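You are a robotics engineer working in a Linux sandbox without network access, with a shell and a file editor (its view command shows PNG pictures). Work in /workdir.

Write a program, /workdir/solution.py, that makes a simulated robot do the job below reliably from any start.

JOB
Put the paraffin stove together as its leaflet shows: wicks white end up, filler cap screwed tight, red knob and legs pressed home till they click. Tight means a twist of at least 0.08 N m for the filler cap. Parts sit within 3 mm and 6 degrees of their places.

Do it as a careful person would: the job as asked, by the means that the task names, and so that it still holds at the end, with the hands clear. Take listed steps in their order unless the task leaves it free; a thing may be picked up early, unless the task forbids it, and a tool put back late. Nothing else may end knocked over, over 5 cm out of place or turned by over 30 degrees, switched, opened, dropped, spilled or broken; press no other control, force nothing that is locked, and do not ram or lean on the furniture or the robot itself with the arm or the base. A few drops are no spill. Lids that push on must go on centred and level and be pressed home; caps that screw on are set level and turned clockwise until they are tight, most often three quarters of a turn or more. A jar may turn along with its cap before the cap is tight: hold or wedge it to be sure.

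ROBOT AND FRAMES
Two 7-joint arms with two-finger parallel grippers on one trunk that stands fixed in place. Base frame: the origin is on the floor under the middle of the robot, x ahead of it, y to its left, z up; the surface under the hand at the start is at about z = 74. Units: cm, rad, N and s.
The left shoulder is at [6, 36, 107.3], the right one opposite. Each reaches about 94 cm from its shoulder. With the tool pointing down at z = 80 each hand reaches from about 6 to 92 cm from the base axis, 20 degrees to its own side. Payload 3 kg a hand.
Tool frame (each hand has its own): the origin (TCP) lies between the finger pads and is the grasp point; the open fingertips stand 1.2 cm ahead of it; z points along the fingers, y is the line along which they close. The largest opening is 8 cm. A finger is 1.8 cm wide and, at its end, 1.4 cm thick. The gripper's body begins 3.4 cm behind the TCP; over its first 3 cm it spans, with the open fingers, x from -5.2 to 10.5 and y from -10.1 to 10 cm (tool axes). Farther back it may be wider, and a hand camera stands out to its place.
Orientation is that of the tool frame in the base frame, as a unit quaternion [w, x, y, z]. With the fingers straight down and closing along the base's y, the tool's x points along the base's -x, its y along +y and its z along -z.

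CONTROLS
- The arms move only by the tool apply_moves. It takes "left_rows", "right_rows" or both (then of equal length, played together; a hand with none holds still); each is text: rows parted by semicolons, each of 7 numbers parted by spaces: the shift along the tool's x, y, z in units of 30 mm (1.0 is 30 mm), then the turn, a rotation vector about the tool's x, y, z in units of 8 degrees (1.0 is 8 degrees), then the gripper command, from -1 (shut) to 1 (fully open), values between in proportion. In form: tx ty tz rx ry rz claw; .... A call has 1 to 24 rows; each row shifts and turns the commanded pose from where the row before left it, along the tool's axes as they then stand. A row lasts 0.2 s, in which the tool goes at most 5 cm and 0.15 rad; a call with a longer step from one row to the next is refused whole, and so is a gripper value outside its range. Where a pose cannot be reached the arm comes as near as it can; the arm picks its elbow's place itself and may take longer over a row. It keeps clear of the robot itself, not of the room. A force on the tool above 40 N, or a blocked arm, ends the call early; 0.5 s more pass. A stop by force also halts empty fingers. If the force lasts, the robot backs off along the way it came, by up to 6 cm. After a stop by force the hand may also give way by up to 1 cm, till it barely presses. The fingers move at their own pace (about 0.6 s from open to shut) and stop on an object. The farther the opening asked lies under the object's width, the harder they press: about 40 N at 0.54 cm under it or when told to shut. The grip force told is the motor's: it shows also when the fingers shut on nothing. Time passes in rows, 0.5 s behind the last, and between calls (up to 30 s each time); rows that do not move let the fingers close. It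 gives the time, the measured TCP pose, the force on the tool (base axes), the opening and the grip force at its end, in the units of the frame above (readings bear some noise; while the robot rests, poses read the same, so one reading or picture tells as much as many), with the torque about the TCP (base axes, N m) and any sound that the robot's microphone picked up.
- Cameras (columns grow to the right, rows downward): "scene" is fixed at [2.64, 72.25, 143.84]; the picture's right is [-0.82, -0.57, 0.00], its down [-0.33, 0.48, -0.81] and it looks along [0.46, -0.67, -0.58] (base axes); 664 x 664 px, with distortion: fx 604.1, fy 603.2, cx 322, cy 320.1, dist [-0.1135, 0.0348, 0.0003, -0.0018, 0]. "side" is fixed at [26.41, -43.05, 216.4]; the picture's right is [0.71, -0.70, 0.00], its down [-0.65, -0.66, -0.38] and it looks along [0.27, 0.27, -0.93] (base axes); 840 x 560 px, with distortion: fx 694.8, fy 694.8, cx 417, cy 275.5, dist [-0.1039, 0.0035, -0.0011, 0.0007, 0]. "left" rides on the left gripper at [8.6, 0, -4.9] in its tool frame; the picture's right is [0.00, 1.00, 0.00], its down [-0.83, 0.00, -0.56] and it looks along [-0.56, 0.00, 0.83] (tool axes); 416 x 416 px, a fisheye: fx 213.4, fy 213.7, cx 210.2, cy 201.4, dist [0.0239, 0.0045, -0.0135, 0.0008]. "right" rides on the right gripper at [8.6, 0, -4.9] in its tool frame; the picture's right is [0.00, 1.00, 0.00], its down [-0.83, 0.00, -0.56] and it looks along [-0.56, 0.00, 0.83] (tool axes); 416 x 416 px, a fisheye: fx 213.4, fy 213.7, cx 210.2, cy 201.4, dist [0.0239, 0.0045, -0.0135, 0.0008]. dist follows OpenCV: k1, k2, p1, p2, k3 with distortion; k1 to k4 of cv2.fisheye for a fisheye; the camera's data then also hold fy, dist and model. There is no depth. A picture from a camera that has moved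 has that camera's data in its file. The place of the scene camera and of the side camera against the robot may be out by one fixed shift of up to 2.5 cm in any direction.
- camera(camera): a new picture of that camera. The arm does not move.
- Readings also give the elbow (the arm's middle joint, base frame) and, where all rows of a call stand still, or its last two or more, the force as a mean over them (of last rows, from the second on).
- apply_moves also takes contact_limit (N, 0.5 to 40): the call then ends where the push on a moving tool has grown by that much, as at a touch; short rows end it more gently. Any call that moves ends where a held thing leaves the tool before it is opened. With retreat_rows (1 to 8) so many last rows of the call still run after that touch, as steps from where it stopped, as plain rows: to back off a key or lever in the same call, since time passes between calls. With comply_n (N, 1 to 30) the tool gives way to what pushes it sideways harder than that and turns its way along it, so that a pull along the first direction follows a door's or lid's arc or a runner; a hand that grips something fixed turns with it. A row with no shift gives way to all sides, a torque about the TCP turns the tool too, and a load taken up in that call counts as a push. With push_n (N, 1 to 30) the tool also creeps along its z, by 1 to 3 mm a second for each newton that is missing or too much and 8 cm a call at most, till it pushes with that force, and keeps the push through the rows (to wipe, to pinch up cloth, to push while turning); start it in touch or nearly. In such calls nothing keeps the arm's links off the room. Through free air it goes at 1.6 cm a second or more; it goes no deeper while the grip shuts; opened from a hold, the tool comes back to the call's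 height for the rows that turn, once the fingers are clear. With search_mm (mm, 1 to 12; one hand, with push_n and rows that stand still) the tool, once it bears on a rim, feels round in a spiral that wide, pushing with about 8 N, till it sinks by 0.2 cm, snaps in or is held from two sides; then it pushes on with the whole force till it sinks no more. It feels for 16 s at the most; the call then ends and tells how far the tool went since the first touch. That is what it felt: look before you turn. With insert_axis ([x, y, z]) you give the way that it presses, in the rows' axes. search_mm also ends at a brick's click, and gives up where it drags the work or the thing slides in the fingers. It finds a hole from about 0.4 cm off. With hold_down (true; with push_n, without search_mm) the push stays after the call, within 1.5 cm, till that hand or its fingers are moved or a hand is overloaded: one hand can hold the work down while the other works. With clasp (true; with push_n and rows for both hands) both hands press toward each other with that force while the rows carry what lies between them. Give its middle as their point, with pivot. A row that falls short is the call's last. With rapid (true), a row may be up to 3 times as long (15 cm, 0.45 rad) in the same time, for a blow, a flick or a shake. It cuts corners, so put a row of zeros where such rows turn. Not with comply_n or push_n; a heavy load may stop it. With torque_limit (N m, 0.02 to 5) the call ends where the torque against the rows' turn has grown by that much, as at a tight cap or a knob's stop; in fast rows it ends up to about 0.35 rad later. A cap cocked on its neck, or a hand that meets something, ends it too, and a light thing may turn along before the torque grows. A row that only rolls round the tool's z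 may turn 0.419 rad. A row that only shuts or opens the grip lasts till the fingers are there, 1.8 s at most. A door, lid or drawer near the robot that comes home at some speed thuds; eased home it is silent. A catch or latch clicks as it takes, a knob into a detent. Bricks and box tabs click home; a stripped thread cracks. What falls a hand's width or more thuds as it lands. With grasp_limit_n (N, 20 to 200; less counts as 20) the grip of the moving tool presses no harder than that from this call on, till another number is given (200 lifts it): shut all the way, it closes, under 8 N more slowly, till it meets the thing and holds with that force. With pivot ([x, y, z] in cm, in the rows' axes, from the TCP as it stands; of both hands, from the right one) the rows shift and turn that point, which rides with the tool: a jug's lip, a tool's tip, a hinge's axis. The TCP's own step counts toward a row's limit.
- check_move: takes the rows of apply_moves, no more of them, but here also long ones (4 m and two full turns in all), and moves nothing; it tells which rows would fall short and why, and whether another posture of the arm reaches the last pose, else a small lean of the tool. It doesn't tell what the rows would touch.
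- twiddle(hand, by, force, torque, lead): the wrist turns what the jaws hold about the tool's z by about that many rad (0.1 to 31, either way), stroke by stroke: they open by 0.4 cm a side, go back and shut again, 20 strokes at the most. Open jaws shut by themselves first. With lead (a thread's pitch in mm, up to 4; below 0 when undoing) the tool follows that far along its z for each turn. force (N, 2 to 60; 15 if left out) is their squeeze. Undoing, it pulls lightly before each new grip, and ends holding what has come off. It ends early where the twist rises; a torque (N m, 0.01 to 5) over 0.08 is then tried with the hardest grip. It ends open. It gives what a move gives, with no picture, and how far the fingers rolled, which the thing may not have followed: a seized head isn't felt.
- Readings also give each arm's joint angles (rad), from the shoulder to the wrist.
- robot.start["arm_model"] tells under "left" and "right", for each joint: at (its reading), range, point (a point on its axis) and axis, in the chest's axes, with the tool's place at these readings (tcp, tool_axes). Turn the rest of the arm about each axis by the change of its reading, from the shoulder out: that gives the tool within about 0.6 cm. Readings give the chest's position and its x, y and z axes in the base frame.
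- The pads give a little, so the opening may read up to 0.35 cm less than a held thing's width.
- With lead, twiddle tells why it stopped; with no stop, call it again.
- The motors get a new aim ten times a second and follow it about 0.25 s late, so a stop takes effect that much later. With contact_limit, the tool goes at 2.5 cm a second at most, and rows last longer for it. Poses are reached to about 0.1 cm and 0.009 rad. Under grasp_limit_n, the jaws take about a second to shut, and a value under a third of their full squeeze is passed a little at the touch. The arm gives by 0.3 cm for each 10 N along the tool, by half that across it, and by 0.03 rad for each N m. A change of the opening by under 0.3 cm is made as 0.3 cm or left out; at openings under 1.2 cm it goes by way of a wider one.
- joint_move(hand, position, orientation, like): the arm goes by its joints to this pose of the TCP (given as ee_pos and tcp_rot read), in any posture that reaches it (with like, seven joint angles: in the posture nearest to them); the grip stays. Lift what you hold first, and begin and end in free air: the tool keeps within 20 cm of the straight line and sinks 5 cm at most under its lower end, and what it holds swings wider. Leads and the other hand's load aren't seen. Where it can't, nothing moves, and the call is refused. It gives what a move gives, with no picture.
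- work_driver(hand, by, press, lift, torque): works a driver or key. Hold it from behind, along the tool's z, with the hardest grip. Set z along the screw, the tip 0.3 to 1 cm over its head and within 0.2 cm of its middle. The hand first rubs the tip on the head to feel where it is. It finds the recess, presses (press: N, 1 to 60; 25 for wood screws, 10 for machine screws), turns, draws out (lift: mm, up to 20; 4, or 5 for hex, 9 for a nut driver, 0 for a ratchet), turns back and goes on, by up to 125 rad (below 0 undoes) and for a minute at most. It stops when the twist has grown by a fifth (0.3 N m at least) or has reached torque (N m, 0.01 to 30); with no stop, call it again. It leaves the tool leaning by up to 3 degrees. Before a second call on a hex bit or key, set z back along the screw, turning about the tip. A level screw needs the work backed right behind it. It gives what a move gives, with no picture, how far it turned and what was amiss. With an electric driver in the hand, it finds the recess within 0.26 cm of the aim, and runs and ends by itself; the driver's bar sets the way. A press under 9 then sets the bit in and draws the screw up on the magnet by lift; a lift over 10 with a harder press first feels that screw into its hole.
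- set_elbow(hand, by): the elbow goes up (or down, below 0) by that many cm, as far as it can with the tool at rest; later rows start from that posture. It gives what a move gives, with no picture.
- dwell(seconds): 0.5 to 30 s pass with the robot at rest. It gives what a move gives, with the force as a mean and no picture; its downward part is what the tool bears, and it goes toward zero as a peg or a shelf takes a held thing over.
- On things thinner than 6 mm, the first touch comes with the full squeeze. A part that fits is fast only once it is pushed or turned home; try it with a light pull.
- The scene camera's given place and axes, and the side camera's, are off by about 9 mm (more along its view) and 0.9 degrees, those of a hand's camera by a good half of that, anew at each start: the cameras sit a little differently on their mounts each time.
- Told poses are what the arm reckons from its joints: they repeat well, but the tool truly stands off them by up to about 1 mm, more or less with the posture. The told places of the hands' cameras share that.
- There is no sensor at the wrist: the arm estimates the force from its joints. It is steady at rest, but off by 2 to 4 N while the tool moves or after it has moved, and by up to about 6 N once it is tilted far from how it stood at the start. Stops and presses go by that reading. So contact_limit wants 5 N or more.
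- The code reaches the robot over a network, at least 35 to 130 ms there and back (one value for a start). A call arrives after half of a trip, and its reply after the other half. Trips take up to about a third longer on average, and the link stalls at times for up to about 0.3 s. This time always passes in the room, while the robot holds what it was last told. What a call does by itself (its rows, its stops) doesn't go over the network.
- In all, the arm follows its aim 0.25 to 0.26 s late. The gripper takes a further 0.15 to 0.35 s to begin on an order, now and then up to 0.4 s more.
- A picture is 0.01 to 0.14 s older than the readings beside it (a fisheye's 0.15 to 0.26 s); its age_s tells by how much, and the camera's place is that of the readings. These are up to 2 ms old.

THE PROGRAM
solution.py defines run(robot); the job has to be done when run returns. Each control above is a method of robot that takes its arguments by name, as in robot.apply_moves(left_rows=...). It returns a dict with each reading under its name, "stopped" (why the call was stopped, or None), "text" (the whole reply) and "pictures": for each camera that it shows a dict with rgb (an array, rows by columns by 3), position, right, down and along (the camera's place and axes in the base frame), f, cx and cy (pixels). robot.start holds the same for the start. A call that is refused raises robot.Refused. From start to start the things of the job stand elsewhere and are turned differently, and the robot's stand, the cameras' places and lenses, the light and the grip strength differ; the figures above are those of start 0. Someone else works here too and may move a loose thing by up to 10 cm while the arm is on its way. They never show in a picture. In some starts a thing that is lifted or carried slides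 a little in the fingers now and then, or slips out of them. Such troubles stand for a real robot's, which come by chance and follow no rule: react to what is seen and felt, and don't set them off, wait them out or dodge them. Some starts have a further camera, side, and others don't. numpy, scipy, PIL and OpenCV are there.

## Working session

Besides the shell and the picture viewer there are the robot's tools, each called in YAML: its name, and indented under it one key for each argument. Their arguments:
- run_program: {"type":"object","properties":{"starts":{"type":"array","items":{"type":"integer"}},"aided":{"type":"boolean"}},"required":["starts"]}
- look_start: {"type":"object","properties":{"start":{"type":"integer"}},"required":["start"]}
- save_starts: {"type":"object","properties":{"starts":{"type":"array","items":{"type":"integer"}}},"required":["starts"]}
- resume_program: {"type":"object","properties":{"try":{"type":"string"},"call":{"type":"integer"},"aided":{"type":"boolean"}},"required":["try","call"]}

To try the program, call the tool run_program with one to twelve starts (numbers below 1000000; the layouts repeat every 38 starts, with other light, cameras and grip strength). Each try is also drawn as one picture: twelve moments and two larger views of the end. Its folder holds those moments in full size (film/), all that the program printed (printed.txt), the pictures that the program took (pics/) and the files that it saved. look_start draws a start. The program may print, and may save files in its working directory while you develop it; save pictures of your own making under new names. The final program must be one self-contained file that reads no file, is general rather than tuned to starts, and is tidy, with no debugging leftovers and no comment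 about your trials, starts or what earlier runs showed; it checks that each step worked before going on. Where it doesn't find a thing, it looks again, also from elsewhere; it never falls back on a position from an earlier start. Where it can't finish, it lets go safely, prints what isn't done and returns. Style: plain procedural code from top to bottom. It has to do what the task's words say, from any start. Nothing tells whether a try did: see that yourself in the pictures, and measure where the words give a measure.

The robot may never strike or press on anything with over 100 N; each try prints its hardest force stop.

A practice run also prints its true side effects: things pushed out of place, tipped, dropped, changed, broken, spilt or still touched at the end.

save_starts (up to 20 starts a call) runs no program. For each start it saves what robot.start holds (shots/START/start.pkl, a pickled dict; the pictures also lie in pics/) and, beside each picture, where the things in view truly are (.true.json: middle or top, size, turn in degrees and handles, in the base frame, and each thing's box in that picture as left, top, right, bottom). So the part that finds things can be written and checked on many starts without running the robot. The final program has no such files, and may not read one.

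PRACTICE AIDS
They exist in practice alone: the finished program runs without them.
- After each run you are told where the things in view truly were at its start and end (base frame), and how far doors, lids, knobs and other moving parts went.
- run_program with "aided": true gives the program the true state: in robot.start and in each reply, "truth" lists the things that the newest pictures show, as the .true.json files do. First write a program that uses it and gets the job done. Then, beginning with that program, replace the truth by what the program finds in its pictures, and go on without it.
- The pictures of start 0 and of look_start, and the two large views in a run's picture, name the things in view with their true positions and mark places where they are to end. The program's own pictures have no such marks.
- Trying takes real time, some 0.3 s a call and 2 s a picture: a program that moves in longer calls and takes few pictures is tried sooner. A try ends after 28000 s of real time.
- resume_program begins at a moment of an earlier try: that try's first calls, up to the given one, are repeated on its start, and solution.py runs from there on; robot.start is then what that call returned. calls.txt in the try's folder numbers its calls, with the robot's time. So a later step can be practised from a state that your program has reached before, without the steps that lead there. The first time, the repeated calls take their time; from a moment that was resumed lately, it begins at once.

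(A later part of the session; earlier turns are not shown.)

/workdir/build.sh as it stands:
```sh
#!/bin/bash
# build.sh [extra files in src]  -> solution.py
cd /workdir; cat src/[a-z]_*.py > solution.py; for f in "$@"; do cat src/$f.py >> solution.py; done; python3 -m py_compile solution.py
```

```bash
cd /workdir && cat src/g_room.py src/h_plan.py src/i_look.py
```

```text
# ---------------------------------------------------------------- room to move
# A solid is a row of numbers: its foot, its axes, its length, its inner and outer radius and its two half widths.

def solid(pose, length, outer=FAR, inner=-FAR, half=(FAR, FAR)):
    return np.r_[pose[0], pose[1].ravel(), length, inner, outer, half]


def solids_of(name, pose):
    part = PARTS[name]
    if name != 'pan support':
        return [solid(pose, part['height'], part['radius'], part['radius'] - part.get('wall', FAR))]
    pieces = [solid(pose, 1.75, part['radius'], part['radius'] - part['wall'])]
    for k in range(3):
        fin = (k + 0.5) * THIRD
        pieces.append(solid(compose(pose, (9.2 * flat(k * THIRD), EYE)), 1.2, 1.1))
        pieces.append(solid(compose(pose, (6.7 * flat(fin), turn(UP * fin))), part['height'], half=(3.7, 0.2)))
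    return pieces


def room(without=None):
    """Everything that is known to stand on the table, apart from the loose part at the given pose."""
    solids = [solid((UP * (TABLE - 30), EYE), 30.0)]
    if 'board' in state:
        solids.append(solid(raised(state['board'], -5.0), 5.0, half=BOARD_HALF))
        solids.append(solid(compose(state['leaflet'], (0 * UP, turn([0, 0.56, 0]))), 31.0, half=(1.0, 22.0)))
    if 'tank' in state:
        solids += [solid(state['tank'], height, radius) for radius, height in ((12.0, 5.2), (7.8, 7.0), (2.35, 7.7))]
        for places, radius in ((TUBES, 0.8), (SOCKETS, 1.0), ([NECK], 1.1), ([SPINDLE], 0.5)):
            solids += [solid((at_height(on_tank(place), BOARD), EYE), place[2], radius) for place in places]
    for name, point in state['racks']:
        solids.append(solid((point, state['board'][1]), 1.35, half=PARTS[name]['rack']))
    for item in state['done']:
        solids += solids_of(item[0], home_of(item))
    for name, poses in state['loose'].items():
        solids += [piece for pose in poses if pose is not without for piece in solids_of(name, pose)]
    return np.array(solids)


def distances(points, solids):
    """How far each point is from the nearest solid."""
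    u, v, h = np.moveaxis((points - solids[:, None, :3]) @ solids[:, 3:12].reshape(-1, 3, 3), -1, 0)
    length, inner, outer, a, b = solids[:, 12:].T[..., None]
    r = np.hypot(u, v)
    return np.maximum.reduce([inner - r, r - outer, np.abs(u) - a, np.abs(v) - b, -h, h - length]).min(0)


def block(*bounds):
    return corners(*[np.linspace(low, high, math.ceil((high - low) / 1.7) + 1) for low, high in bounds])


FINGER = np.array([[x, share * np.interp(z, [-2.3, -0.5], [2.7, 1.4]), z] for x in (-0.9, 0.0, 0.9)
                   for share in (0.0, 0.5, 1.0) for z in (1.2, 0.6, 0.0, -0.5, -1.1, -1.7, -2.3, -2.9)])
BODY = np.vstack([block((-2, 2), (-10.3, 10.3), (-5.0, -3.4)), corners((-2, 2), np.linspace(-10.3, 10.3, 12), (-8, -11.5)),
                  block((-5.25, -3), (-1.6, 1.6), (-8.2, -4.2)), block((7.3, 11), (-2, 2), (-8.2, -4.6)),
                  corners((3.2, 5.2), (-1.5, 0, 1.5), (-6.6,)), corners((-3.2, 3.2), (-5, -3, 3, 5), (-6, -9))])
BALLS = np.array([[0, 0, -12, 4.9], [0, 0, -16, 4.9], [0, 0, -21, 5.5], [0, 6.5, -13, 3.0], [0, -6.5, -13, 3.0]])


def fingers(gap):
    return np.vstack([(FINGER + [0, gap / 2, 0]) * [1, side, 1] for side in (-1, 1)])


def placed(pose, points):
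    return pose[0] + points @ pose[1].T


def body_room(hand, pose, solids):
    balls = np.vstack([placed(pose, BALLS[:, :3]), wrist(hand, pose)])
    return min(distances(placed(pose, BODY), solids).min(), (distances(balls, solids) - [*BALLS[:, 3], 7.0]).min())


def hull_of(name):
    """Points on a part's rims and sides, in its own frame."""
    radius, height = PARTS[name]['radius'], PARTS[name]['height']
    return np.vstack([circle(UP * z, radius, 6 + int(2 * radius))[0] for z in np.linspace(0, height, 4)])


def carried(hand):
    """The fingers and what they hold, as points in the tool's frame."""
    points = fingers(max(state['jaws'][hand], float(read(hand, 'opening'))))
    return np.vstack([points, placed(state['held'][1], hull_of(state['held'][0]))]) if state['held'] else points


def route(hand, start, end, points, solids):
    """The corners of a way up, across and down that keeps clear of the solids."""
    def is_clear(pose):
        below = placed(pose, np.vstack([points, BODY]))[:, 2].min() < CRUISE
        return not below and distances(placed(pose, points), solids).min() > 2.0 and body_room(hand, pose, solids) > 2.0

    for z in np.arange(CRUISE + 1.5, 125.0, 1.5):
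        first, last = (raised(pose, max(0.0, z - pose[0][2])) for pose in (start, end))
        if all(is_clear(pose) for pose in [first] + between(hand, first, last, 2.5, 0.25)):
            break
    return [first, first, last, last, end]


def go(hand, pose):
    move(hand, *route(hand, tool(hand), pose, carried(hand), room()), step=3.0 if state['held'] else 4.5)


def use(hand):
    """Takes the other hand out of the way."""
    if norm(tool(OTHER[hand])[0] - rest_pose(OTHER[hand])[0]) > 3.0:
        go(OTHER[hand], rest_pose(OTHER[hand]))
    state['hand'] = hand


def rest_pose(hand):
    return vec(32.0, 52.0 * SIDE[hand], 108.0), DOWN


def nearer_hand(point):
    return min(SIDE, key=lambda hand: norm(point - shoulder(hand)))


def view(hand, pose):
    """Takes a picture from the pose, or from the nearest one that is free and in reach."""
    solids = room()
    for _ in range(60):
        if stretch(hand, pose) > 69.0:
            pose = pose[0] + unit(at_height(shoulder(hand) - pose[0], 0.0)), pose[1]
        elif min(distances(placed(pose, carried(hand)), solids).min(), body_room(hand, pose, solids)) < 2.5:
            pose = raised(pose, 1.0)
    use(hand)
    go(hand, pose)
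    return look(hand)


# ---------------------------------------------------------------- choosing a grip
# A grip is the tool's pose in the frame of the part; the tool may lean about the line along which the fingers close.

def grip_of(beside, height, lean, back):
    R = DOWN @ turn([0.0, lean, 0.0])
    return vec(*beside, height) - back * R[:, 2], R


def grips_for(name, source, target):
    """The ways to hold a part, as (cost, beside, height, lean, back), the cheapest first."""
    part = PARTS[name]
    heights, backs = part['grips'], (0.0, 0.45, 0.8) if tilt_of(source) > 1.0 or name in SQUAT else (0.0,)
    if tilt_of(target) > 1.0:
        heights, leans = [part['height'] / 2], [(2.0 * abs(lean), math.pi / 2 + lean) for lean in (0.0, -0.3, 0.3, -0.6, 0.6)]
    elif tilt_of(source) > 1.0:
        leans = [(0.0, lean) for lean in (0.8, 0.95, 1.1, 1.3)]
    else:
        leans = [(2.0 * lean, lean) for lean in [0.0, 0.15, 0.3, 0.5] + [0.7, 0.9] * (name in RACKED)]
    return sorted({(cost + 0.3 * i + 0.1 * j + 0.6 * back, beside, height, sign * lean, back)
                   for cost, lean in leans for sign in (-1, 1) for i, height in enumerate(heights)
                   for j, beside in enumerate(part.get('beside', [(0, 0)])) for back in backs})


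def pose_cost(hand, pose, gap, solids, own):
    """How awkward a pose is; the solids in own are in the way of the hand's body only, as are all where gap is None."""
    length = stretch(hand, pose)
    twist = abs(yaw_and_lean(hand, pose)[0] - easy_yaw(hand, pose[0]))
    tilt = angle(-UP, pose[1][:, 2])
    if not 25.0 < length < 71.3 or twist > 2.5 or tilt > 1.35:
        return math.inf
    tips = 1.0 if gap is None else distances(placed(pose, fingers(gap)), solids).min()
    if tips < 0.12:
        return math.inf
    body, near_part = body_room(hand, pose, solids), body_room(hand, pose, own)
    if body < 0.4 or near_part < 0.25:
        return math.inf
    return (0.25 * max(0.0, length - 67.0) + 0.1 * twist ** 2 + 0.4 * tilt + 3.0 * max(0.0, 0.6 - tips)
            + 1.5 * max(0.0, 1.5 - body) + max(0.0, 0.8 - near_part))


def ways_to_hold(hand, name, pose, grip, gap, solids, sweeps=(0.0,)):
    """The three best turns of a grip about the part's axis, as (cost, pose of the tool)."""
    own = np.array(solids_of(name, pose))
    spins = (np.arange(3) + 0.5) * THIRD if name == 'pan support' else np.arange(36) * math.pi / 18
    if name == 'pan support' and grip[0][0] < 0:
        spins = spins + math.pi
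    ways = []
    for spin in spins:
        poses = [compose(pose, compose((0 * UP, turn(UP * (spin - sweep))), grip)) for sweep in sweeps]
        ways.append((max(pose_cost(hand, each, gap, solids, own) for each in poses), poses[0]))
    return sorted((way for way in ways if way[0] < math.inf), key=lambda way: way[0])[:3]


def open_gap(name):
    return min(8.0, PARTS[name]['width'] + (3.0 if 'wall' in PARTS[name] else 1.7 if name != 'inner sleeve' else 3.0))


def ways_home(hand, name, home, grip, solids):
    """The cap needs room for the strokes that turn it; a sleeve's wall leaves no more room than the fingers take."""
    if name == 'filler cap':
        return ways_to_hold(hand, name, home, grip, open_gap(name), solids, (0.0, STROKE / 2, STROKE))
    return ways_to_hold(hand, name, home, grip, None if 'wall' in PARTS[name] else PARTS[name]['width'] + 1.0, solids)


def ways_down(hand, name, target, beside, height, lean, back, solids):
    """A squat part may be let go leaning, since it falls onto its lower end."""
    for left in (0.0, 0.2, 0.35, 0.5, 0.62) if name in SQUAT else (0.0,):
        grip = grip_of(beside, height, lean - math.copysign(min(left, abs(lean)), lean), back)
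        grip = raised(grip, PARTS[name]['radius'] * math.sin(left))
        ways = ways_to_hold(hand, name, target, grip, PARTS[name]['width'] + 1.0, solids)
        if ways or left >= abs(lean):
            return [(cost + 2.0 * left, pose) for cost, pose in ways]
    return []


def plans(name, source, target, final):
    """Ways to take a part from one pose to another, as (cost, hand, grip, pick pose, put pose), the best first."""
    solids = room(source)
    found = []
    for cost, *hold in grips_for(name, source, target):
        grip = grip_of(*hold)
        if len(found) > 12 and cost > min(plan[0] for plan in found) or final and name == 'filler cap' and hold[2]:
            continue
        for hand in SIDE:
            picks = ways_to_hold(hand, name, source, grip, open_gap(name), solids)
            if picks:
                puts = ways_home(hand, name, target, grip, solids) if final else ways_down(hand, name, target, *hold, solids)
                found += [(cost + a + b + 0.01 * norm(pick[0] - shoulder(hand)), hand, grip, pick, put)
                          for a, pick in picks for b, put in puts]
    return sorted(found, key=lambda plan: plan[0])


def way_home(hand, item):
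    """The tool's pose for the seat, with the part held as it is."""
    name, inside = state['held']
    grip = inverse(inside)
    if name == 'pan support':
        grip = compose((0 * UP, turn(UP * -bearing(grip[0]))), grip)
    for _, put in ways_home(hand, name, home_of(item), grip, room()):
        if in_reach(hand, [raised(put, PARTS[name]['hover']), put]):
            return put
    raise Trouble('the %s cannot reach its place as it is held' % name)


def hover_over(name, source, pick):
    """The pose over the grip at which the fingers are clear of the part."""
    top = placed(source, hull_of(name))[:, 2].max()
    return raised(pick, top + 2.0 - placed(pick, fingers(open_gap(name)))[:, 2].min())


def workable(name, source, found, hover):
    """The first of the plans whose whole way the arm can go."""
    for plan in found[:40]:
        _, hand, grip, pick, put = plan
        over, load = hover_over(name, source, pick), placed(inverse(grip), hull_of(name))
        way = route(hand, pick, raised(put, hover), np.vstack([fingers(PARTS[name]['width']), load]), room(source))
        use(hand)
        if in_reach(hand, [raised(over, max(0.0, CRUISE + 3.0 - over[0][2])), pick, *way[1::2], put]):
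            return plan
    return None


def free_spots(name, source):
    """Free places on the board that both hands can get at, the best first."""
    part = PARTS[name]
    size = part['radius'] if name in SQUAT or tilt_of(source) < 1.0 else math.hypot(part['radius'], part['height'] / 2)
    xs, ys = (np.arange(size + 2.0 - half, half - size - 2.0, 1.5) for half in BOARD_HALF)
    points = placed(state['board'], corners(xs, ys, (1.0,)))
    space = distances(points, room(source)[2:]) - size
    far = np.max([np.linalg.norm(points - shoulder(hand), axis=1) for hand in SIDE], 0)
    scores = np.minimum(space, 6.0) - 0.3 * np.maximum(far, 70.0) - 0.02 * np.linalg.norm(points - source[0], axis=1)
    spots = []
    for k in np.argsort(-scores):
        if space[k] > 1.2 and len(spots) < 5 and all(norm(points[k] - spot) > 6.0 for spot in spots):
            spots.append(points[k])
    return [at_height(spot, BOARD) for spot in spots]


def plan_rest(item, source):
    """A plan that sets the part down on the board so that it can go to the stove from there, and its pose there."""
    name = item[0]
    for spot in free_spots(name, source):
        if name in SQUAT or tilt_of(source) < 1.0:
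            targets = [(spot, EYE)]
        else:
            targets = [lying_pose(name, spot, heading)[0] for heading in np.arange(6) * math.pi / 3]
        onward = [(plans(name, target, home_of(item), True)[:1], target) for target in targets]
        for _, target in sorted(((found[0][0], target) for found, target in onward if found), key=lambda entry: entry[0]):
            plan = workable(name, source, plans(name, source, target, False), 3.0)
            if plan:
                return plan, target
    raise Trouble('no way to take the %s' % name)


# ---------------------------------------------------------------- looking round

def eye_pose(eye, yaw, lean):
    R = upright(yaw) @ turn([0.0, lean, 0.0])
    return eye - R @ vec(8.6, 0.0, -4.9), R


def sweep(hand, middle, round_):
    """Pictures of one side of the table; every round takes them from other places."""
    shift = 5.0 * flat(2.4 * round_) * (round_ > 0)
    views = [(-16, 16, 0.0), (-12, 42, 0.0), (2, 54, -1.1), (6, 28, 0.0), (-4, 16, 0.9)]
    return [view(hand, eye_pose(vec(middle[0] + x, middle[1] + y * SIDE[hand], 106.0) + shift, yaw * SIDE[hand], 0.3))
            for x, y, yaw in views]


def fit_tank(shots, mount=False):
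    """Finds the tank anew, wherever it stands; tells whether it was seen."""
    middle, _ = tank_middle(shots)
    guess = at_height(middle, BOARD), turn(UP * tank_yaw(shots, middle))
    screens = [(at_height(middle, foot[2]), *rest) for foot, *rest in screens_but(None)[1:]] if state['done'] else []
    pose, quality = fit(shots, tank_outline, guess, [2, 2, 0.02, 1e-3, 1e-3, 0.1], (16, 12, 8, 6, 4, 3, 2, 2, 2),
                        screens, mount=mount)
    note('tank', pose[0], round(bearing(pose[1][:, 0]), 3), round(quality, 2))
    if quality > 0.4:
        state['tank'] = pose
    return quality > 0.4


def calibrate(hand, middle):
    """Looks at the tank from five sides, to learn where it stands and how the camera sits on the hand."""
    side = SIDE[hand]
    views = [(0.0, 6, 13, 0.0), (-1.2 * side, 5, 9, 0.0), (0.0, 0, 9, 0.4), (side, 5, 9, 0.0), (0.0, 3, 7, 0.0)]
    for round_ in range(4):
        state['mount'][hand] = np.zeros(6)
        shots = [view(hand, view_pose(at_height(middle, BOARD + 7.0), yaw + 0.15 * round_, ahead, above, (0.0, lean)))
                 for yaw, ahead, above, lean in views]
        if fit_tank(shots, mount=True) and norm((state['tank'][0] - middle)[:2]) < 5.0:
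            state['balance'][hand] = white_balance(shots, state['tank'][0])
            return
        middle = tank_middle(shots + sweep(hand, middle, round_))[0]
    raise Trouble('the tank was not found')


def take_stock(shots, name, middle, reach, doubt=1.0):
    """Replaces what is known of the parts of one kind round a middle by what the pictures show."""
    others = [pose for pose in state['loose'].get(name, []) if (np.abs(middle_of(name, pose) - middle)[:2] > reach).any()]
    found = candidates(shots, name, middle, reach)
    note('stock', name, *['%s t%.2f q%.2f s%.2f;' % (pose[0].round(2).tolist(), tilt_of(pose), q, s) for pose, q, s in found[max(0, missing(name) - 1):missing(name) + 1]])
    seen = [pose for pose, quality, _ in found if quality > doubt * PARTS[name]['sure']
            and all(norm(pose[0] - other[0]) > 2.0 for other in others)][:missing(name)]
    state['loose'][name] = (seen + others)[:missing(name)]
    for pose in seen if name in RACKED else ():
        if tilt_of(pose) < 0.1 and past_edge(pose[0])[0] < -1.0 and all(norm(pose[0] - point) > 1.0 for _, point in state['racks']):
            state['racks'].append((name, at_height(pose[0], BOARD)))
    return seen


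def survey(round_):
    """Looks over the whole table for the parts that are not on the stove yet."""
    shots = sweep('right', state['tank'][0], round_) + sweep('left', state['tank'][0], round_)
    if 'board' not in state:
        state['board'] = find_board(shots)[0]
        state['leaflet'] = find_leaflet(shots)[1:]
    for name in PARTS:
        state['loose'][name] = []
        if missing(name):
            take_stock(shots, name, state['board'][0], np.add(BOARD_HALF, 17.0), 0.55)


def end_roughness(shot, name, pose, z):
    """How uneven an end of a lying part looks, and how squarely the camera sees it."""
    radius = PARTS[name]['radius']
    disc = placed(pose, np.vstack([circle(UP * z, share * radius, 16)[0] for share in (0.1, 0.3, 0.5, 0.7)]))
    pixels = project(shot, disc)
    square = unit(camera(shot)[0] - disc.mean(0)) @ pose[1][:, 2] * (1 if z else -1)
    light = np.log(sample(shot['rgb'], pixels).sum(1) + 20.0)
    return float(light.std()), max(0.0, square - 0.2) * (sample(shot['clear'], pixels).min() > 0.9)


def closed_end_up(hand, name, pose):
    """A lying part's pose with z towards its closed end, which is plain where the open one is not."""
    middle, axis, height = middle_of(name, pose), pose[1][:, 2], PARTS[name]['height']
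    vote = 0.0
    for sign in (-1, 1):
        yaw = easy_yaw(hand, middle) + np.clip(wrap(bearing(-sign * axis) - easy_yaw(hand, middle)), -2.4, 2.4)
        shot = view(hand, view_pose(middle + sign * axis * height / 2, yaw, 0.0, 4.0))
        for z in (0.0, height):
            roughness, weight = end_roughness(shot, name, pose, z)
            note('end', sign, z, round(roughness, 3), round(weight, 2))
            vote += weight * math.log(roughness / 0.08 + 0.1) * (-1 if z else 1)
    return pose if vote > 0 else (pose[0] + axis * height, pointing(-axis))


def look_closely(name, pose):
    """Looks at a part from three sides; returns the poses of the parts of its kind that are there."""
    middle = middle_of(name, pose)
    hand = nearer_hand(middle)
    top = at_height(middle, placed(pose, hull_of(name))[:, 2].max())
    shots = [view(hand, view_pose(top, easy_yaw(hand, middle) + yaw, 1.0, 6.0 + 0.6 * PARTS[name]['radius']))
             for yaw in (-1.7, 0.0, 1.7)]
    seen = take_stock(shots, name, middle, (12.0, 12.0))
    if seen and tilt_of(seen[0]) > 1.0 and name not in RACKED:
        seen[0] = state['loose'][name][0] = closed_end_up(hand, name, seen[0])
    return seen


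def locate(name, careful):
    """The pose of the part to take next."""
    for round_ in range(1, 5):
        known = sorted(state['loose'][name], key=lambda pose: norm(pose[0] - state['tank'][0]))
        if known and name in RACKED and not careful:
            return known[0]
        seen = look_closely(name, known[0]) if known else []
        if seen:
            return min(seen, key=lambda pose: norm(pose[0] - state['tank'][0]))
        if not state['loose'][name]:
            state['surveys'] += 1
            survey(state['surveys'])
    raise Trouble('no %s was found' % name)
```

```bash
cd /workdir && cat src/j_work.py src/dbg.py; cat sm.py lg.sh rs.sh
```

```text
# ---------------------------------------------------------------- taking a part
# state['held'] is the name of the part in the hand and its pose in the tool's frame, or None.

def is_holding(hand, name):
    width = PARTS[name]['width']
    return state['jaws'][hand] == 0 and abs(read(hand, 'opening') - width) < min(0.35, 0.6 * width)


def pick(hand, name, source, pose):
    """Takes a last look from above the part, grips it and lifts it."""
    use(hand)
    jaws(hand, open_gap(name))
    go(hand, hover_over(name, source, pose))
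    slack = [1.0, 1.0, 0.01, 1e-3, 1e-3, 0.1 if tilt_of(source) > 1.0 or name == 'pan support' else 1e-3]
    seen, quality = fit([look(hand)], outline_of(name), source, slack, (8, 6, 4, 3, 2, 2), screens_but(name))
    note('pick', name, seen[0], 'shift', seen[0] - source[0], round(quality, 2))
    if quality < 0.8 * PARTS[name]['sure'] or norm(seen[0] - source[0]) > 1.2:
        raise Trouble('the %s is not where it was' % name)
    inside = compose(inverse(pose), source)
    pose = compose(seen, inverse(inside))
    move(hand, hover_over(name, seen, pose))
    for height in (1.0, 0.0):
        move(hand, raised(pose, height), step=0.5, contact_limit=9)
    jaws(hand, 0.0)
    note('grip', read(hand, 'opening'))
    if not is_holding(hand, name):
        raise Trouble('the fingers did not close on the %s' % name)
    state['loose'][name] = [other for other in state['loose'][name] if other is not source]
    state['held'], state['taken from'] = (name, inside), seen
    move(hand, raised(pose, 3.0), step=0.6)


def in_hand(shot):
    """A picture with its camera's place given in the tool's frame."""
    eye, axes = compose(inverse(shot['tool']), (shot['eye'], shot['axes']))
    return {**shot, 'eye': eye, 'axes': axes}


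def past_held(shot):
    """A picture with the held part masked out."""
    clear = shot['clear'].copy()
    if state['held'] and state['held'][0] != 'pan support':
        name, inside = state['held']
        pixels = project(shot, placed(compose(shot['tool'], inside), hull_of(name)))
        cv2.fillConvexPoly(clear, cv2.convexHull(pixels.astype(np.int32)), 0)
    return {**shot, 'clear': cv2.erode(clear, np.ones((5, 5), np.uint8))}


def refit_held(hand, shots):
    """Corrects the held part's pose in the hand."""
    name, inside = state['held']
    if not is_holding(hand, name):
        raise Trouble('the %s has slipped out of the fingers' % name)
    slack = [0.3, 0.05, 0.3, 0.08, 0.08, 0.08] if 'wall' in PARTS[name] else [0.1, 0.02, 0.1, 0.003, 0.03, 0.003]
    pose, quality = fit([in_hand(shot) for shot in shots], outline_of(name, True), inside, slack, (8, 6, 4, 3, 2, 2),
                        about=(0 * UP, EYE))
    change = compose(pose, inverse(inside))
    note('held', change[0], turn_of(change[1]), round(quality, 2))
    if quality > 0.7 * PARTS[name]['sure']:
        state['held'] = name, pose


def let_go(hand):
    """Opens the fingers a little and lifts them off."""
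    if state['jaws'][hand] == 0:
        jaws(hand, read(hand, 'opening') + 1.0)
    state['held'] = None
    move(hand, raised(tool(hand), 5.0), step=0.8)


def press(hand, force, rows, **options):
    """Pushes straight down with the given force."""
    stopped = play(hand, still(rows), push_n=force, insert_axis=list(-tool(hand)[1][2]), **options)['stopped']
    if stopped and 'search_mm' not in options:
        raise Trouble(stopped)


def ease(hand, force):
    """Takes back what the arm has given under a push."""
    play(hand, rows_through(hand, [raised(tool(hand), 0.028 * force)], 0.3) + still(1))


def put_down(hand, pose, resting):
    """Sets the held part down off the stove, where it is expected to come to rest."""
    name = state['held'][0]
    go(hand, raised(pose, 3.0))
    if not touch(hand, raised(pose, 1.0), 0.5, 8):
        touch(hand, raised(pose, -0.5), 0.2, 5)
    if name in RACKED and tool(hand)[0][2] > pose[0][2] + 0.7:
        press(hand, 8, 4, search_mm=5)
    note('down', tool(hand)[0] - pose[0])
    let_go(hand)
    state['loose'][name].append(resting)


# ---------------------------------------------------------------- putting a part on the stove

def refit_tank(shots):
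    """Corrects the tank's pose as these pictures show it; tells whether they show it near where it was."""
    p, R = state['tank']
    pose, quality = fit([past_held(shot) for shot in shots], tank_outline, (at_height(p, BOARD), turn(UP * bearing(R[:, 0]))),
                        [0.5, 0.5, 0.05, 1e-4, 1e-4, 0.02], (8, 6, 4, 3, 2, 2), screens_but(None)[1:])
    note('tank', pose[0], 'shift', pose[0] - p, round(bearing(pose[1][:, 0]) - bearing(R[:, 0]), 4), round(quality, 2))
    if quality > 0.4:
        state['tank'] = pose
    return quality > 0.4


def find_tank_again(hand):
    for round_ in range(3):
        middle = tank_middle([past_held(shot) for shot in round_tank(hand, state['tank'][0], 22.0, round_)])[0]
        if fit_tank([past_held(shot) for shot in round_tank(hand, middle, 13.0, round_)]):
            return
    raise Trouble('the tank was not found again')


def round_tank(hand, middle, distance, round_):
    """Pictures of the tank from three sides."""
    yaws = easy_yaw(hand, middle) + 0.2 * round_ + vec(-1.9, 0.0, 1.9)
    return [view(hand, eye_pose(at_height(middle, 101.0) - distance * flat(yaw), yaw, 0.0)) for yaw in yaws]


def overview_pose(hand, item, over):
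    """A second place from which the camera sees the seat past the held part."""
    name = item[0]
    yaw, easy = yaw_and_lean(hand, over)[0], easy_yaw(hand, over[0])
    if name == 'leg':
        yaws = [easy + wrap(bearing(state['tank'][0] - seat_of(item)) + by - easy) for by in (-0.6, 0.0, 0.6)]
        yaw = max(yaws, key=lambda other: min(abs(other - yaw), 0.8) - 9.0 * (abs(other - easy) > 2.5))
        return at_height(seat_of(item), over[0][2]), upright(yaw)
    ahead = 7.0 + PARTS[name]['radius'] * ('wall' in PARTS[name])
    return view_pose(at_height(state['tank'][0], over[0][2]), yaw, ahead, 4.0)


def aim(item, R):
    """The tool's pose, turned about as R is, that sets the held part upright on its seat."""
    foot, axes = state['held'][1]
    R = swing(R @ axes[:, 2], UP) @ R
    if item[0] == 'pan support':
        R = turn(UP * wrap(3 * (bearing(home_of(item)[1][:, 0]) - bearing(R @ axes[:, 0]))) / 3) @ R
    return seat_of(item) - R @ foot, R


def line_up(hand, item, put):
    """Brings the held part over its seat, by what the camera shows of both; returns the tool's pose for the seat."""
    hover = PARTS[item[0]]['hover']
    for _ in range(3):
        shots = [view(hand, overview_pose(hand, item, raised(put, hover)))]
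        go(hand, raised(put, hover))
        shots.append(look(hand))
        refit_held(hand, shots)
        if refit_tank(shots):
            put = aim(item, put[1])
            move(hand, raised(put, hover))
            return put
        find_tank_again(hand)
        put = way_home(hand, item)
    raise Trouble('the tank cannot be made out')


def insert(hand, item, put, aside):
    """Lowers the held part into its guide, feeling round for it if need be; tells whether it has gone in."""
    part = PARTS[item[0]]
    depth = part['entry'] - part['seat']
    put = put[0] + aside * unit(at_height(put[1][:, 0], 0.0)), put[1]
    if not touch(hand, raised(put, depth + 1.2), 0.5, 8) and not touch(hand, raised(put, depth + 0.5), 0.3, 8):
        spy('over', item[0], hand)
        touch(hand, raised(put, -0.4), 0.2, 5)
        note('touch', tool(hand)[0] - put[0])
        for options in ({}, {'search_mm': 4}):
            if tool(hand)[0][2] - put[0][2] > part['caught']:
                press(hand, 9, 4, **options)
                note('search', options, tool(hand)[0] - put[0], brief())
    return tool(hand)[0][2] - put[0][2] <= part['caught']


def click_home(hand, name):
    for force in (16, 22, 28):
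        if 'snap' not in state['heard']:
            press(hand, force, 6)
            note('press', force, tool(hand)[0], state['heard'].split())
    press(hand, 14, 3)
    ease(hand, 14)
    if 'snap' not in state['heard']:
        raise Trouble('the %s did not click' % name)


def screw(hand, R):
    """Turns the cap stroke by stroke until the twist has risen to the torque asked for."""
    middle, rolled = tool(hand)[0], 0.0
    for _ in range(24):
        reply = call('twiddle', hand=hand, by=STROKE, force=15, torque=0.13, lead=2)
        state['jaws'][hand], state['held'] = float(read(hand, 'opening')), None
        rolled += float(reply['fingers rolled'])
        if reply['stopped']:
            note('screw', round(rolled, 1), reply['stopped'], tool(hand)[0])
        if 'rose to the torque' in str(reply['stopped']):
            return
        move(hand, (at_height(middle, tool(hand)[0][2]), R))
    raise Trouble('the filler cap does not get tight')


def is_home(hand, item):
    name = item[0]
    shots = [look(hand)]
    p, R = tool(hand)
    yaw = yaw_and_lean(hand, (p, R))[0]
    top = seat_of(item) + UP * PARTS[name]['height']
    shots.append(view(hand, view_pose(top, yaw - math.copysign(1.3, yaw - easy_yaw(hand, p)), 1.0, 6.0)))
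    refit_tank(shots)
    home = at_height(seat_of(item), state['tank'][0][2] + PARTS[name].get('home', PARTS[name]['seat'])), home_of(item)[1]
    pose, quality = fit_part(shots, name, home, [0.2, 0.2, 0.3, 0.03, 0.03, 0.03])
    note('home', middle_of(name, pose) - middle_of(name, home), round(tilt_of(pose), 3), round(quality, 2))
    spy('end', name, hand)
    return True


def put_on(hand, item, put):
    name = item[0]
    state['heard'] = ''
    for aside in (0.0, 0.0, 0.5, -0.5, None):
        if aside is None:
            raise Trouble('the %s does not go into its place' % name)
        put = line_up(hand, item, put)
        if insert(hand, item, put, aside):
            break
        move(hand, raised(tool(hand), 2.0), step=0.5)
    if name in CLICKING:
        click_home(hand, name)
    if name == 'filler cap':
        screw(hand, put[1])
    let_go(hand)
    state['done'].add(item)
    is_home(hand, item)


def draw_tank_near():
    """Slides the tank a little towards the robot, by a leg socket, if its neck is beyond the reach of both hands."""
    neck = on_tank(NECK)
    hand = nearer_hand(neck + vec(0.0, 3.0, 0.0))
    if min(norm((neck - shoulder(each))[:2]) for each in SIDE) < 79.2:
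        return
    way = min(4.5, norm((neck - shoulder(hand))[:2]) - 78.0) * unit(at_height(shoulder(hand) - neck, 0.0))
    socket = max((on_tank(place) for place in SOCKETS), key=lambda point: point @ way)
    yaw = bearing(socket - state['tank'][0])
    pose = at_height(socket, BOARD + 6.8), upright(easy_yaw(hand, socket) + wrap(2 * (yaw - easy_yaw(hand, socket))) / 2)
    use(hand)
    jaws(hand, 3.8)
    go(hand, raised(pose, 3.0))
    move(hand, pose, step=0.4, contact_limit=9)
    jaws(hand, 0.0)
    note('NOTE socket', read(hand, 'opening'))
    move(hand, (pose[0] + way, pose[1]), step=0.3, contact_limit=25)
    let_go(hand)
    state['tank'] = state['tank'][0] + way, state['tank'][1]
    find_tank_again(hand)


# ---------------------------------------------------------------- the job

def bring_home(item, careful):
    """Takes one part to the stove, by way of a rest on the board where it cannot go there at once."""
    name = item[0]
    for _ in range(4):
        source = locate(name, careful)
        direct = not (name in SQUAT and tilt_of(source) > 0.1)
        plan = direct and workable(name, source, plans(name, source, home_of(item), True), PARTS[name]['hover'])
        plan, resting = (plan, None) if plan else plan_rest(item, source)
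        tell_plan(item if resting is None else ('rest', resting[0]), source, plan)
        _, hand, _, grip_pose, put = plan
        pick(hand, name, source, grip_pose)
        if resting is None:
            return put_on(hand, item, put)
        put_down(hand, put, resting)
    raise Trouble('the %s cannot be brought to the stove' % name)


def recover():
    """Gets the working hand empty and clear; a part that it still holds goes back to where it came from."""
    hand = state['hand']
    try:
        if state['held'] and is_holding(hand, state['held'][0]):
            move(hand, raised(tool(hand), 2.5), step=0.5, contact_limit=12)
            put_down(hand, compose(state['taken from'], inverse(state['held'][1])), state['taken from'])
    except Trouble as trouble:
        print('While putting a part back:', trouble)
    try:
        let_go(hand)
    except Trouble as trouble:
        print('While letting go:', trouble)


def insist(step, *arguments, attempts=6):
    """Tries a step until it works; the step is told how often it has failed."""
    for attempt in range(attempts):
        try:
            return step(*arguments, attempt)
        except Trouble as trouble:
            print('Trying again:', trouble)
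            note('TROUBLE', arguments, trouble, brief())
            recover()
    raise Trouble('too many tries have failed')


def get_to_know(hand, attempt):
    pictures = state['robot'].start['pictures']
    middle = state['tank'][0] if 'tank' in state else tank_middle([make_shot(each, pictures[each]) for each in SIDE])[0]
    calibrate(hand, middle)


def prepare(attempt):
    survey(attempt)
    draw_tank_near()


def assemble(item, attempt):
    if attempt in (2, 4):
        state['surveys'] += 1
        survey(state['surveys'])
    bring_home(item, attempt > 0)


def run(robot):
    state.update(robot=robot, reading=robot.start, heard='', hand='left', held=None, done=set(), loose={}, racks=[],
                 surveys=0, jaws={hand: 8.0 for hand in SIDE}, mount={hand: np.zeros(6) for hand in SIDE},
                 balance={hand: np.ones(3, np.float32) for hand in SIDE})
    items = [(name, k) for name in PARTS for k in range(len(PARTS[name]['places']))]
    try:
        if not resume():
            for hand in SIDE:
                insist(get_to_know, hand, attempts=2)
            insist(prepare, attempts=2)
            checkpoint()
        for item in items:
            if item not in state['done']:
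                insist(assemble, item, attempts=ATTEMPTS)
                checkpoint()
    except Trouble as trouble:
        print('Stopped:', trouble)
    try:
        use(OTHER[state['hand']])
    except Trouble as trouble:
        print('While drawing back:', trouble)
    undone = [name for name in PARTS if missing(name)]
    print('Not done: ' + ', '.join(undone) if undone else 'The stove is put together.')


import pickle, time
np.set_printoptions(precision=2, suppress=True, linewidth=200)
DBG = dict(n=0, calls=0, log=open('log.txt', 'w'))
def note(*a):
    print('%4.0f' % state['reading'].get('time_s', 0), 'p%d' % DBG['n'], *a, file=DBG['log'], flush=True)
def look(hand):
    r = state['robot'].camera(camera=hand); s = make_shot(hand, r['pictures'][hand])
    DBG['n'] += 1
    d = {k: v for k, v in s.items() if k not in ('layers', 'clear', 'rgb')}
    d['raw'] = np.array(r['pictures'][hand]['rgb']).astype(np.uint8); d['truth'] = r.get('truth'); d['state'] = snapshot()
    pickle.dump(d, open('p%03d.pkl' % DBG['n'], 'wb'))
    return s
def snapshot():
    return pickle.loads(pickle.dumps({k: v for k, v in state.items() if k not in ('robot', 'reading')}))
def checkpoint():
    pickle.dump(snapshot(), open('cp_%02d.pkl' % len(state['done']), 'wb')); note('checkpoint', len(state['done']))
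def brief():
    skip = ('time_s', 'left_', 'right_', 'chest', 'left joints', 'right joints', 'stopped in', 'truth')
    return ' | '.join(l for l in state['reading']['text'].split('\n') if not l.startswith(skip))[:300]
def tell_plan(item, source, plan):
    c, hand, grip, pk, pt = plan
    note('PLAN', item, hand, 'cost %.2f' % c, 'src', source[0], 'tilt %.2f' % tilt_of(source), 'grip', grip[0], 'lean %.2f' % angle(-UP, grip[1][:, 2]),
         'yaws %.2f %.2f' % (yaw_and_lean(hand, pk)[0], yaw_and_lean(hand, pt)[0]), 'stretch %.1f %.1f' % (stretch(hand, pk), stretch(hand, pt)))
TN = {'filler cap': 'filler cap', 'wick': 'wick', 'leg': 'stove leg', 'inner sleeve': 'inner flame sleeve', 'outer sleeve': 'outer flame sleeve', 'heat shield': 'heat shield', 'pan support': 'pan support', 'red knob': 'knob'}
def spy(label, name, hand):
    if 'truth' not in state['robot'].start: return
    T = state['robot'].camera(camera=hand).get('truth') or []
    p = tool(hand)[0]
    c = sorted((t for t in T if TN[name] in t['name']), key=lambda t: norm(np.array(t['centre']) - p))[:1]
    note('  spy', label, [(t['centre'], t['tilt']) for t in c], 'thought', middle_of(name, compose(tool(hand), state['held'][1])) if state['held'] else '', [(t['centre'], t['yaw']) for t in T if 'tank' in t['name']])
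ATTEMPTS = 3
def resume():
    import os
    if not os.path.exists('/workdir/resume.txt') or state['robot'].start['time_s'] < 1: return False
    d, n = open('/workdir/resume.txt').read().split()
    state.update(pickle.load(open('/workdir/runs/%s/cp_%02d.pkl' % (d, int(n)), 'rb'))); call('dwell', seconds=0.5); note('checkpoint', 0); return True
import sys,glob,re,numpy as np
# anomalies in the logs of a run
def nums(t): return [float(v) for v in re.findall(r'-?\d+\.?\d*(?:e-?\d+)?',t)]
for d in sorted(glob.glob('/workdir/runs/%s*'%sys.argv[1]),key=lambda d:int(d.split('start')[-1])):
    L=open(d+'/log.txt').read().split('\n'); out=[]; cur=''; n=0
    for l in L:
        m=re.match(r'\s*(\d+) (p\d+) (.*)',l)
        if not m: continue
        t,p,b=m.groups(); b=b.strip(); bad=False
        if b.startswith('checkpoint'): n=int(b.split()[1])
        if b.startswith('PLAN'): cur=re.search(r"\('([a-z ]+)'",b).group(1); bad=cur=='rest' or float(re.search(r'lean (\S+)',b).group(1))>.6
        if b.startswith(('TROUBLE','end ','NOTE')) or 'search_mm' in b: bad=True
        if b.startswith('spy over') and 'thought [' in b and '[] thought' not in b:
            a,c=b.split('thought'); a=nums(a); c=nums(c); e=np.abs(np.array(a[:3])-c[:3]); bad=0.2<e.max()<5 or a[3]>3
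        if b.startswith('spy end') and '[] thought' not in b: bad=nums(b.split('thought')[0])[3]>2
        if b.startswith('pick'): v=nums(b.split('shift')[1]); bad=max(map(abs,v[:3]))>.3 or v[3]<.45
        if b.startswith('held'): v=nums(b); bad=max(map(abs,v[:3]))>.25 or max(map(abs,v[3:6]))>.06 or v[6]<.35
        if b.startswith('tank') and 'shift' in b: v=nums(b.split('shift')[1]); bad=max(map(abs,v[:3]))>.2 or v[4]<.5
        if b.startswith('home'): v=nums(b); bad=max(map(abs,v[:2]))>.25 or abs(v[2]+(.4 if cur=='filler cap' else 0))>.25 or v[3]>.05 or v[4]<.35
        if bad: out.append('  %s %s %s: %s'%(t,p,cur[:6],re.sub(r'\s+',' ',b)[:170]))
    print('==',d.split('/')[-1],'done',n); print('\n'.join(out[:int(sys.argv[2]) if len(sys.argv)>2 else 14]))
#!/bin/bash
# lg.sh run [grep-pattern] : shows the log without the survey
for d in /workdir/runs/$1*; do echo "== $d"; awk 'f; /checkpoint 0/{f=1}' $d/log.txt | grep -v checkpoint | grep -E "${2:-.}" | cut -c1-${W:-200} | tail -${N:-60}; done
#!/bin/bash
# rs.sh run_dir n : prepares a resume from checkpoint n, prints the call number
t=$(grep -E "checkpoint $2\$" /workdir/runs/$1/log.txt | tail -1 | awk '{print $1}'); echo "$1 $2" > /workdir/resume.txt
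awk -v t=$t '$2<t+0.55{n=$1; l=$0} END{print l}' /workdir/runs/$1/calls.txt
```

```bash
cd /workdir && ./build.sh dbg && rm -f resume.txt && echo ok
```

```text
ok
```

run_program:
  starts: [0,4,17,20]
  aided: true

```text
start 0: the program ran to its end; ended at 758 s after 365 calls; force stops 0; side effects: none; picture: runs/021_start0/film.png
truly, at the start (base frame, cm): stove tank middle [68.9, 7.3, 79.1], turned -3.0 degrees; wick middle [46.1, -14.4, 77.5], turned -93.0 degrees; wick middle [45.9, -18.4, 77.5], turned -93.0 degrees; wick middle [45.7, -22.4, 77.5], turned -93.0 degrees; wick middle [45.5, -26.4, 77.5], turned -93.0 degrees; wick middle [51.1, -14.6, 77.5], turned -93.0 degrees; wick middle [50.9, -18.6, 77.5], turned -93.0 degrees; wick middle [50.7, -22.6, 77.5], turned -93.0 degrees; heat shield middle [60.5, -33.1, 80.0], turned -178.0 degrees; wick middle [50.5, -26.6, 77.5], turned -93.0 degrees; inner flame sleeve middle [79.2, -31.7, 76.8], turned -96.0 degrees; outer flame sleeve middle [68.5, -16.5, 79.3], turned -93.0 degrees; pan support middle [69.6, 34.3, 76.6], turned -21.0 degrees; stove leg middle [48.9, 36.5, 81.5], turned -93.0 degrees; stove leg middle [48.7, 31.0, 81.5], turned -93.0 degrees; filler cap middle [43.4, 36.3, 75.6], turned 132.0 degrees
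truly, at the end (base frame, cm): stove tank middle [68.9, 7.3, 79.1], turned -3.0 degrees; wick middle [70.6, 10.8, 83.9], turned -51.0 degrees; wick middle [65.4, 9.0, 83.9], turned -76.0 degrees; wick middle [67.3, 3.8, 83.9], turned -93.0 degrees; wick middle [45.5, -26.4, 77.5], turned -93.0 degrees; wick middle [72.6, 8.7, 83.9], turned -68.0 degrees; wick middle [67.6, 11.0, 83.9], turned -37.0 degrees; wick middle [65.2, 6.0, 83.9], turned -121.0 degrees; heat shield middle [60.5, -33.1, 80.0], turned -178.0 degrees; wick middle [50.5, -26.6, 77.5], turned -93.0 degrees; inner flame sleeve middle [79.2, -31.7, 76.8], turned -96.0 degrees; outer flame sleeve middle [68.5, -16.5, 79.3], turned -93.0 degrees; pan support middle [69.6, 34.3, 76.6], turned -21.0 degrees; stove leg middle [48.9, 36.5, 81.5], turned -93.0 degrees; stove leg middle [48.7, 31.0, 81.5], turned -93.0 degrees; filler cap middle [76.4, 0.4, 81.4], turned 144.0 degrees
Trying again: the left hand did not get to its place
Trying again: the wick is not where it was
Trying again: the wick is not where it was
Trying again: the wick is not where it was
Stopped: too many tries have failed
Not done: wick, inner sleeve, outer sleeve, heat shield, leg, pan support

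start 4: the program ran to its end; ended at 1049 s after 559 calls; force stops 0; side effects: none; picture: runs/021_start4/film.png
truly, at the start (base frame, cm): stove tank middle [59.1, -3.7, 79.1], turned -91.0 degrees; wick middle [49.9, -21.1, 77.5], turned -91.0 degrees; wick middle [49.8, -25.1, 77.5], turned -91.0 degrees; wick middle [49.8, -29.1, 77.5], turned -91.0 degrees; wick middle [49.7, -33.1, 77.5], turned -91.0 degrees; wick middle [54.9, -21.2, 77.5], turned -91.0 degrees; wick middle [54.8, -25.2, 77.5], turned -91.0 degrees; wick middle [54.8, -29.2, 77.5], turned -91.0 degrees; heat shield middle [77.0, -44.0, 79.6], turned -166.0 degrees; wick middle [54.7, -33.2, 77.5], turned -91.0 degrees; inner flame sleeve middle [50.8, -45.2, 79.5], turned -85.0 degrees; outer flame sleeve middle [72.4, -22.4, 79.3], turned -91.0 degrees; pan support middle [65.4, 22.6, 76.6], turned 84.0 degrees; stove leg middle [51.1, 29.9, 81.5], turned -91.0 degrees; stove leg middle [51.1, 24.4, 81.5], turned -91.0 degrees; filler cap middle [47.2, 13.3, 76.1], turned -103.0 degrees
truly, at the end (base frame, cm): stove tank middle [59.1, -3.7, 79.1], turned -91.0 degrees; wick middle [62.7, -5.3, 83.9], turned -82.0 degrees; wick middle [60.7, -0.1, 83.9], turned -62.0 degrees; wick middle [55.5, -2.2, 83.9], turned -72.0 degrees; wick middle [57.6, -7.3, 83.9], turned 5.0 degrees; wick middle [60.5, -7.3, 83.9], turned -90.0 degrees; wick middle [62.7, -2.3, 83.9], turned -64.0 degrees; wick middle [57.7, -0.1, 83.9], turned -101.0 degrees; heat shield middle [59.1, -3.8, 86.3], turned -141.0 degrees; wick middle [55.5, -5.1, 83.9], turned -48.0 degrees; inner flame sleeve middle [59.2, -3.7, 85.9], turned -44.0 degrees; outer flame sleeve middle [59.1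, -3.7, 85.7], turned -79.0 degrees; pan support middle [59.1, -3.7, 92.9], turned 29.0 degrees; stove leg middle [63.9, 4.2, 86.7], turned -148.0 degrees; stove leg middle [63.6, -11.8, 86.7], turned -99.0 degrees; filler cap middle [52.4, -11.4, 81.4], turned -124.0 degrees
The stove is put together.

start 17: the program ran to its end; ended at 1148 s after 580 calls; force stops 0; side effects: none; picture: runs/021_start17/film.png
truly, at the start (base frame, cm): stove tank middle [74.2, -7.5, 79.1], turned 90.0 degrees; wick middle [57.9, -26.8, 77.5], turned -89.0 degrees; wick middle [58.0, -30.8, 77.5], turned -89.0 degrees; wick middle [58.0, -34.8, 77.5], turned -89.0 degrees; wick middle [58.1, -38.8, 77.5], turned -89.0 degrees; wick middle [62.9, -26.7, 77.5], turned -89.0 degrees; wick middle [63.0, -30.7, 77.5], turned -89.0 degrees; wick middle [63.0, -34.7, 77.5], turned -89.0 degrees; heat shield middle [78.1, -50.3, 79.9], turned 98.0 degrees; wick middle [63.1, -38.7, 77.5], turned -89.0 degrees; inner flame sleeve middle [69.8, -34.2, 79.5], turned 34.0 degrees; outer flame sleeve middle [84.5, -31.1, 79.3], turned -57.0 degrees; pan support middle [77.0, 22.9, 76.6], turned -178.0 degrees; stove leg middle [57.5, 24.2, 81.5], turned -89.0 degrees; stove leg middle [57.6, 18.7, 81.5], turned -89.0 degrees; filler cap middle [57.9, 14.7, 76.1], turned 23.0 degrees
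truly, at the end (base frame, cm): stove tank middle [71.6, -5.0, 79.1], turned 101.0 degrees; wick middle [67.8, -4.1, 83.9], turned -105.0 degrees; wick middle [70.8, -8.8, 83.9], turned -26.0 degrees; wick middle [75.4, -5.7, 83.9], turned -64.0 degrees; wick middle [72.4, -1.1, 83.9], turned -119.0 degrees; wick middle [69.5, -1.7, 83.9], turned -109.0 degrees; wick middle [68.4, -7.1, 83.9], turned -87.0 degrees; wick middle [73.7, -8.2, 83.9], turned 167.0 degrees; heat shield middle [71.6, -5.0, 86.3], turned 127.0 degrees; wick middle [74.9, -2.8, 83.9], turned -96.0 degrees; inner flame sleeve middle [71.7, -5.0, 85.9], turned 38.0 degrees; outer flame sleeve middle [71.7, -5.0, 85.7], turned -47.0 degrees; pan support middle [71.6, -5.0, 92.9], turned 101.0 degrees; stove leg middle [68.6, -13.7, 86.7], turned -78.0 degrees; stove leg middle [65.6, 2.0, 86.7], turned -83.0 degrees; filler cap middle [76.6, 3.9, 81.3], turned -70.0 degrees
The stove is put together.

start 20: the program ran to its end; ended at 1189 s after 607 calls; force stops 0; side effects: none; picture: runs/021_start20/film.png
truly, at the start (base frame, cm): stove tank middle [65.5, -10.6, 79.1], turned -93.0 degrees; wick middle [55.5, -27.5, 77.5], turned -93.0 degrees; wick middle [55.3, -31.5, 77.5], turned -93.0 degrees; wick middle [55.1, -35.5, 77.5], turned -93.0 degrees; wick middle [54.9, -39.5, 77.5], turned -93.0 degrees; wick middle [60.5, -27.8, 77.5], turned -93.0 degrees; wick middle [60.3, -31.8, 77.5], turned -93.0 degrees; wick middle [60.1, -35.8, 77.5], turned -93.0 degrees; heat shield middle [77.9, -47.7, 80.0], turned -13.0 degrees; wick middle [59.9, -39.8, 77.5], turned -93.0 degrees; inner flame sleeve middle [52.2, -48.6, 79.5], turned -152.0 degrees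; outer flame sleeve middle [86.1, -25.8, 79.1], turned 104.0 degrees; pan support middle [77.5, 19.8, 76.6], turned -76.0 degrees; stove leg middle [58.9, 23.3, 81.5], turned -93.0 degrees; stove leg middle [58.6, 17.9, 81.5], turned -93.0 degrees; filler cap middle [52.5, 10.0, 75.6], turned 176.0 degrees
truly, at the end (base frame, cm): stove tank middle [65.5, -10.6, 79.1], turned -93.0 degrees; wick middle [69.1, -12.3, 83.9], turned -88.0 degrees; wick middle [67.2, -7.1, 83.9], turned -56.0 degrees; wick middle [62.0, -8.9, 83.9], turned -73.0 degrees; wick middle [63.9, -14.1, 83.9], turned -123.0 degrees; wick middle [66.9, -14.3, 83.9], turned -82.0 degrees; wick middle [69.2, -9.3, 83.9], turned -71.0 degrees; wick middle [64.3, -6.9, 83.9], turned -97.0 degrees; heat shield middle [65.5, -10.6, 86.3], turned 12.0 degrees; wick middle [61.9, -11.9, 83.9], turned -38.0 degrees; inner flame sleeve middle [65.6, -10.6, 85.9], turned -114.0 degrees; outer flame sleeve middle [65.6, -10.6, 85.7], turned 127.0 degrees; pan support middle [65.5, -10.6, 92.9], turned -93.0 degrees; stove leg middle [70.6, -2.9, 86.7], turned -153.0 degrees; stove leg middle [69.7, -18.8, 86.7], turned -77.0 degrees; filler cap middle [58.6, -18.0, 81.4], turned -116.0 degrees
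Trying again: the leg is not where it was
The stove is put together.
```

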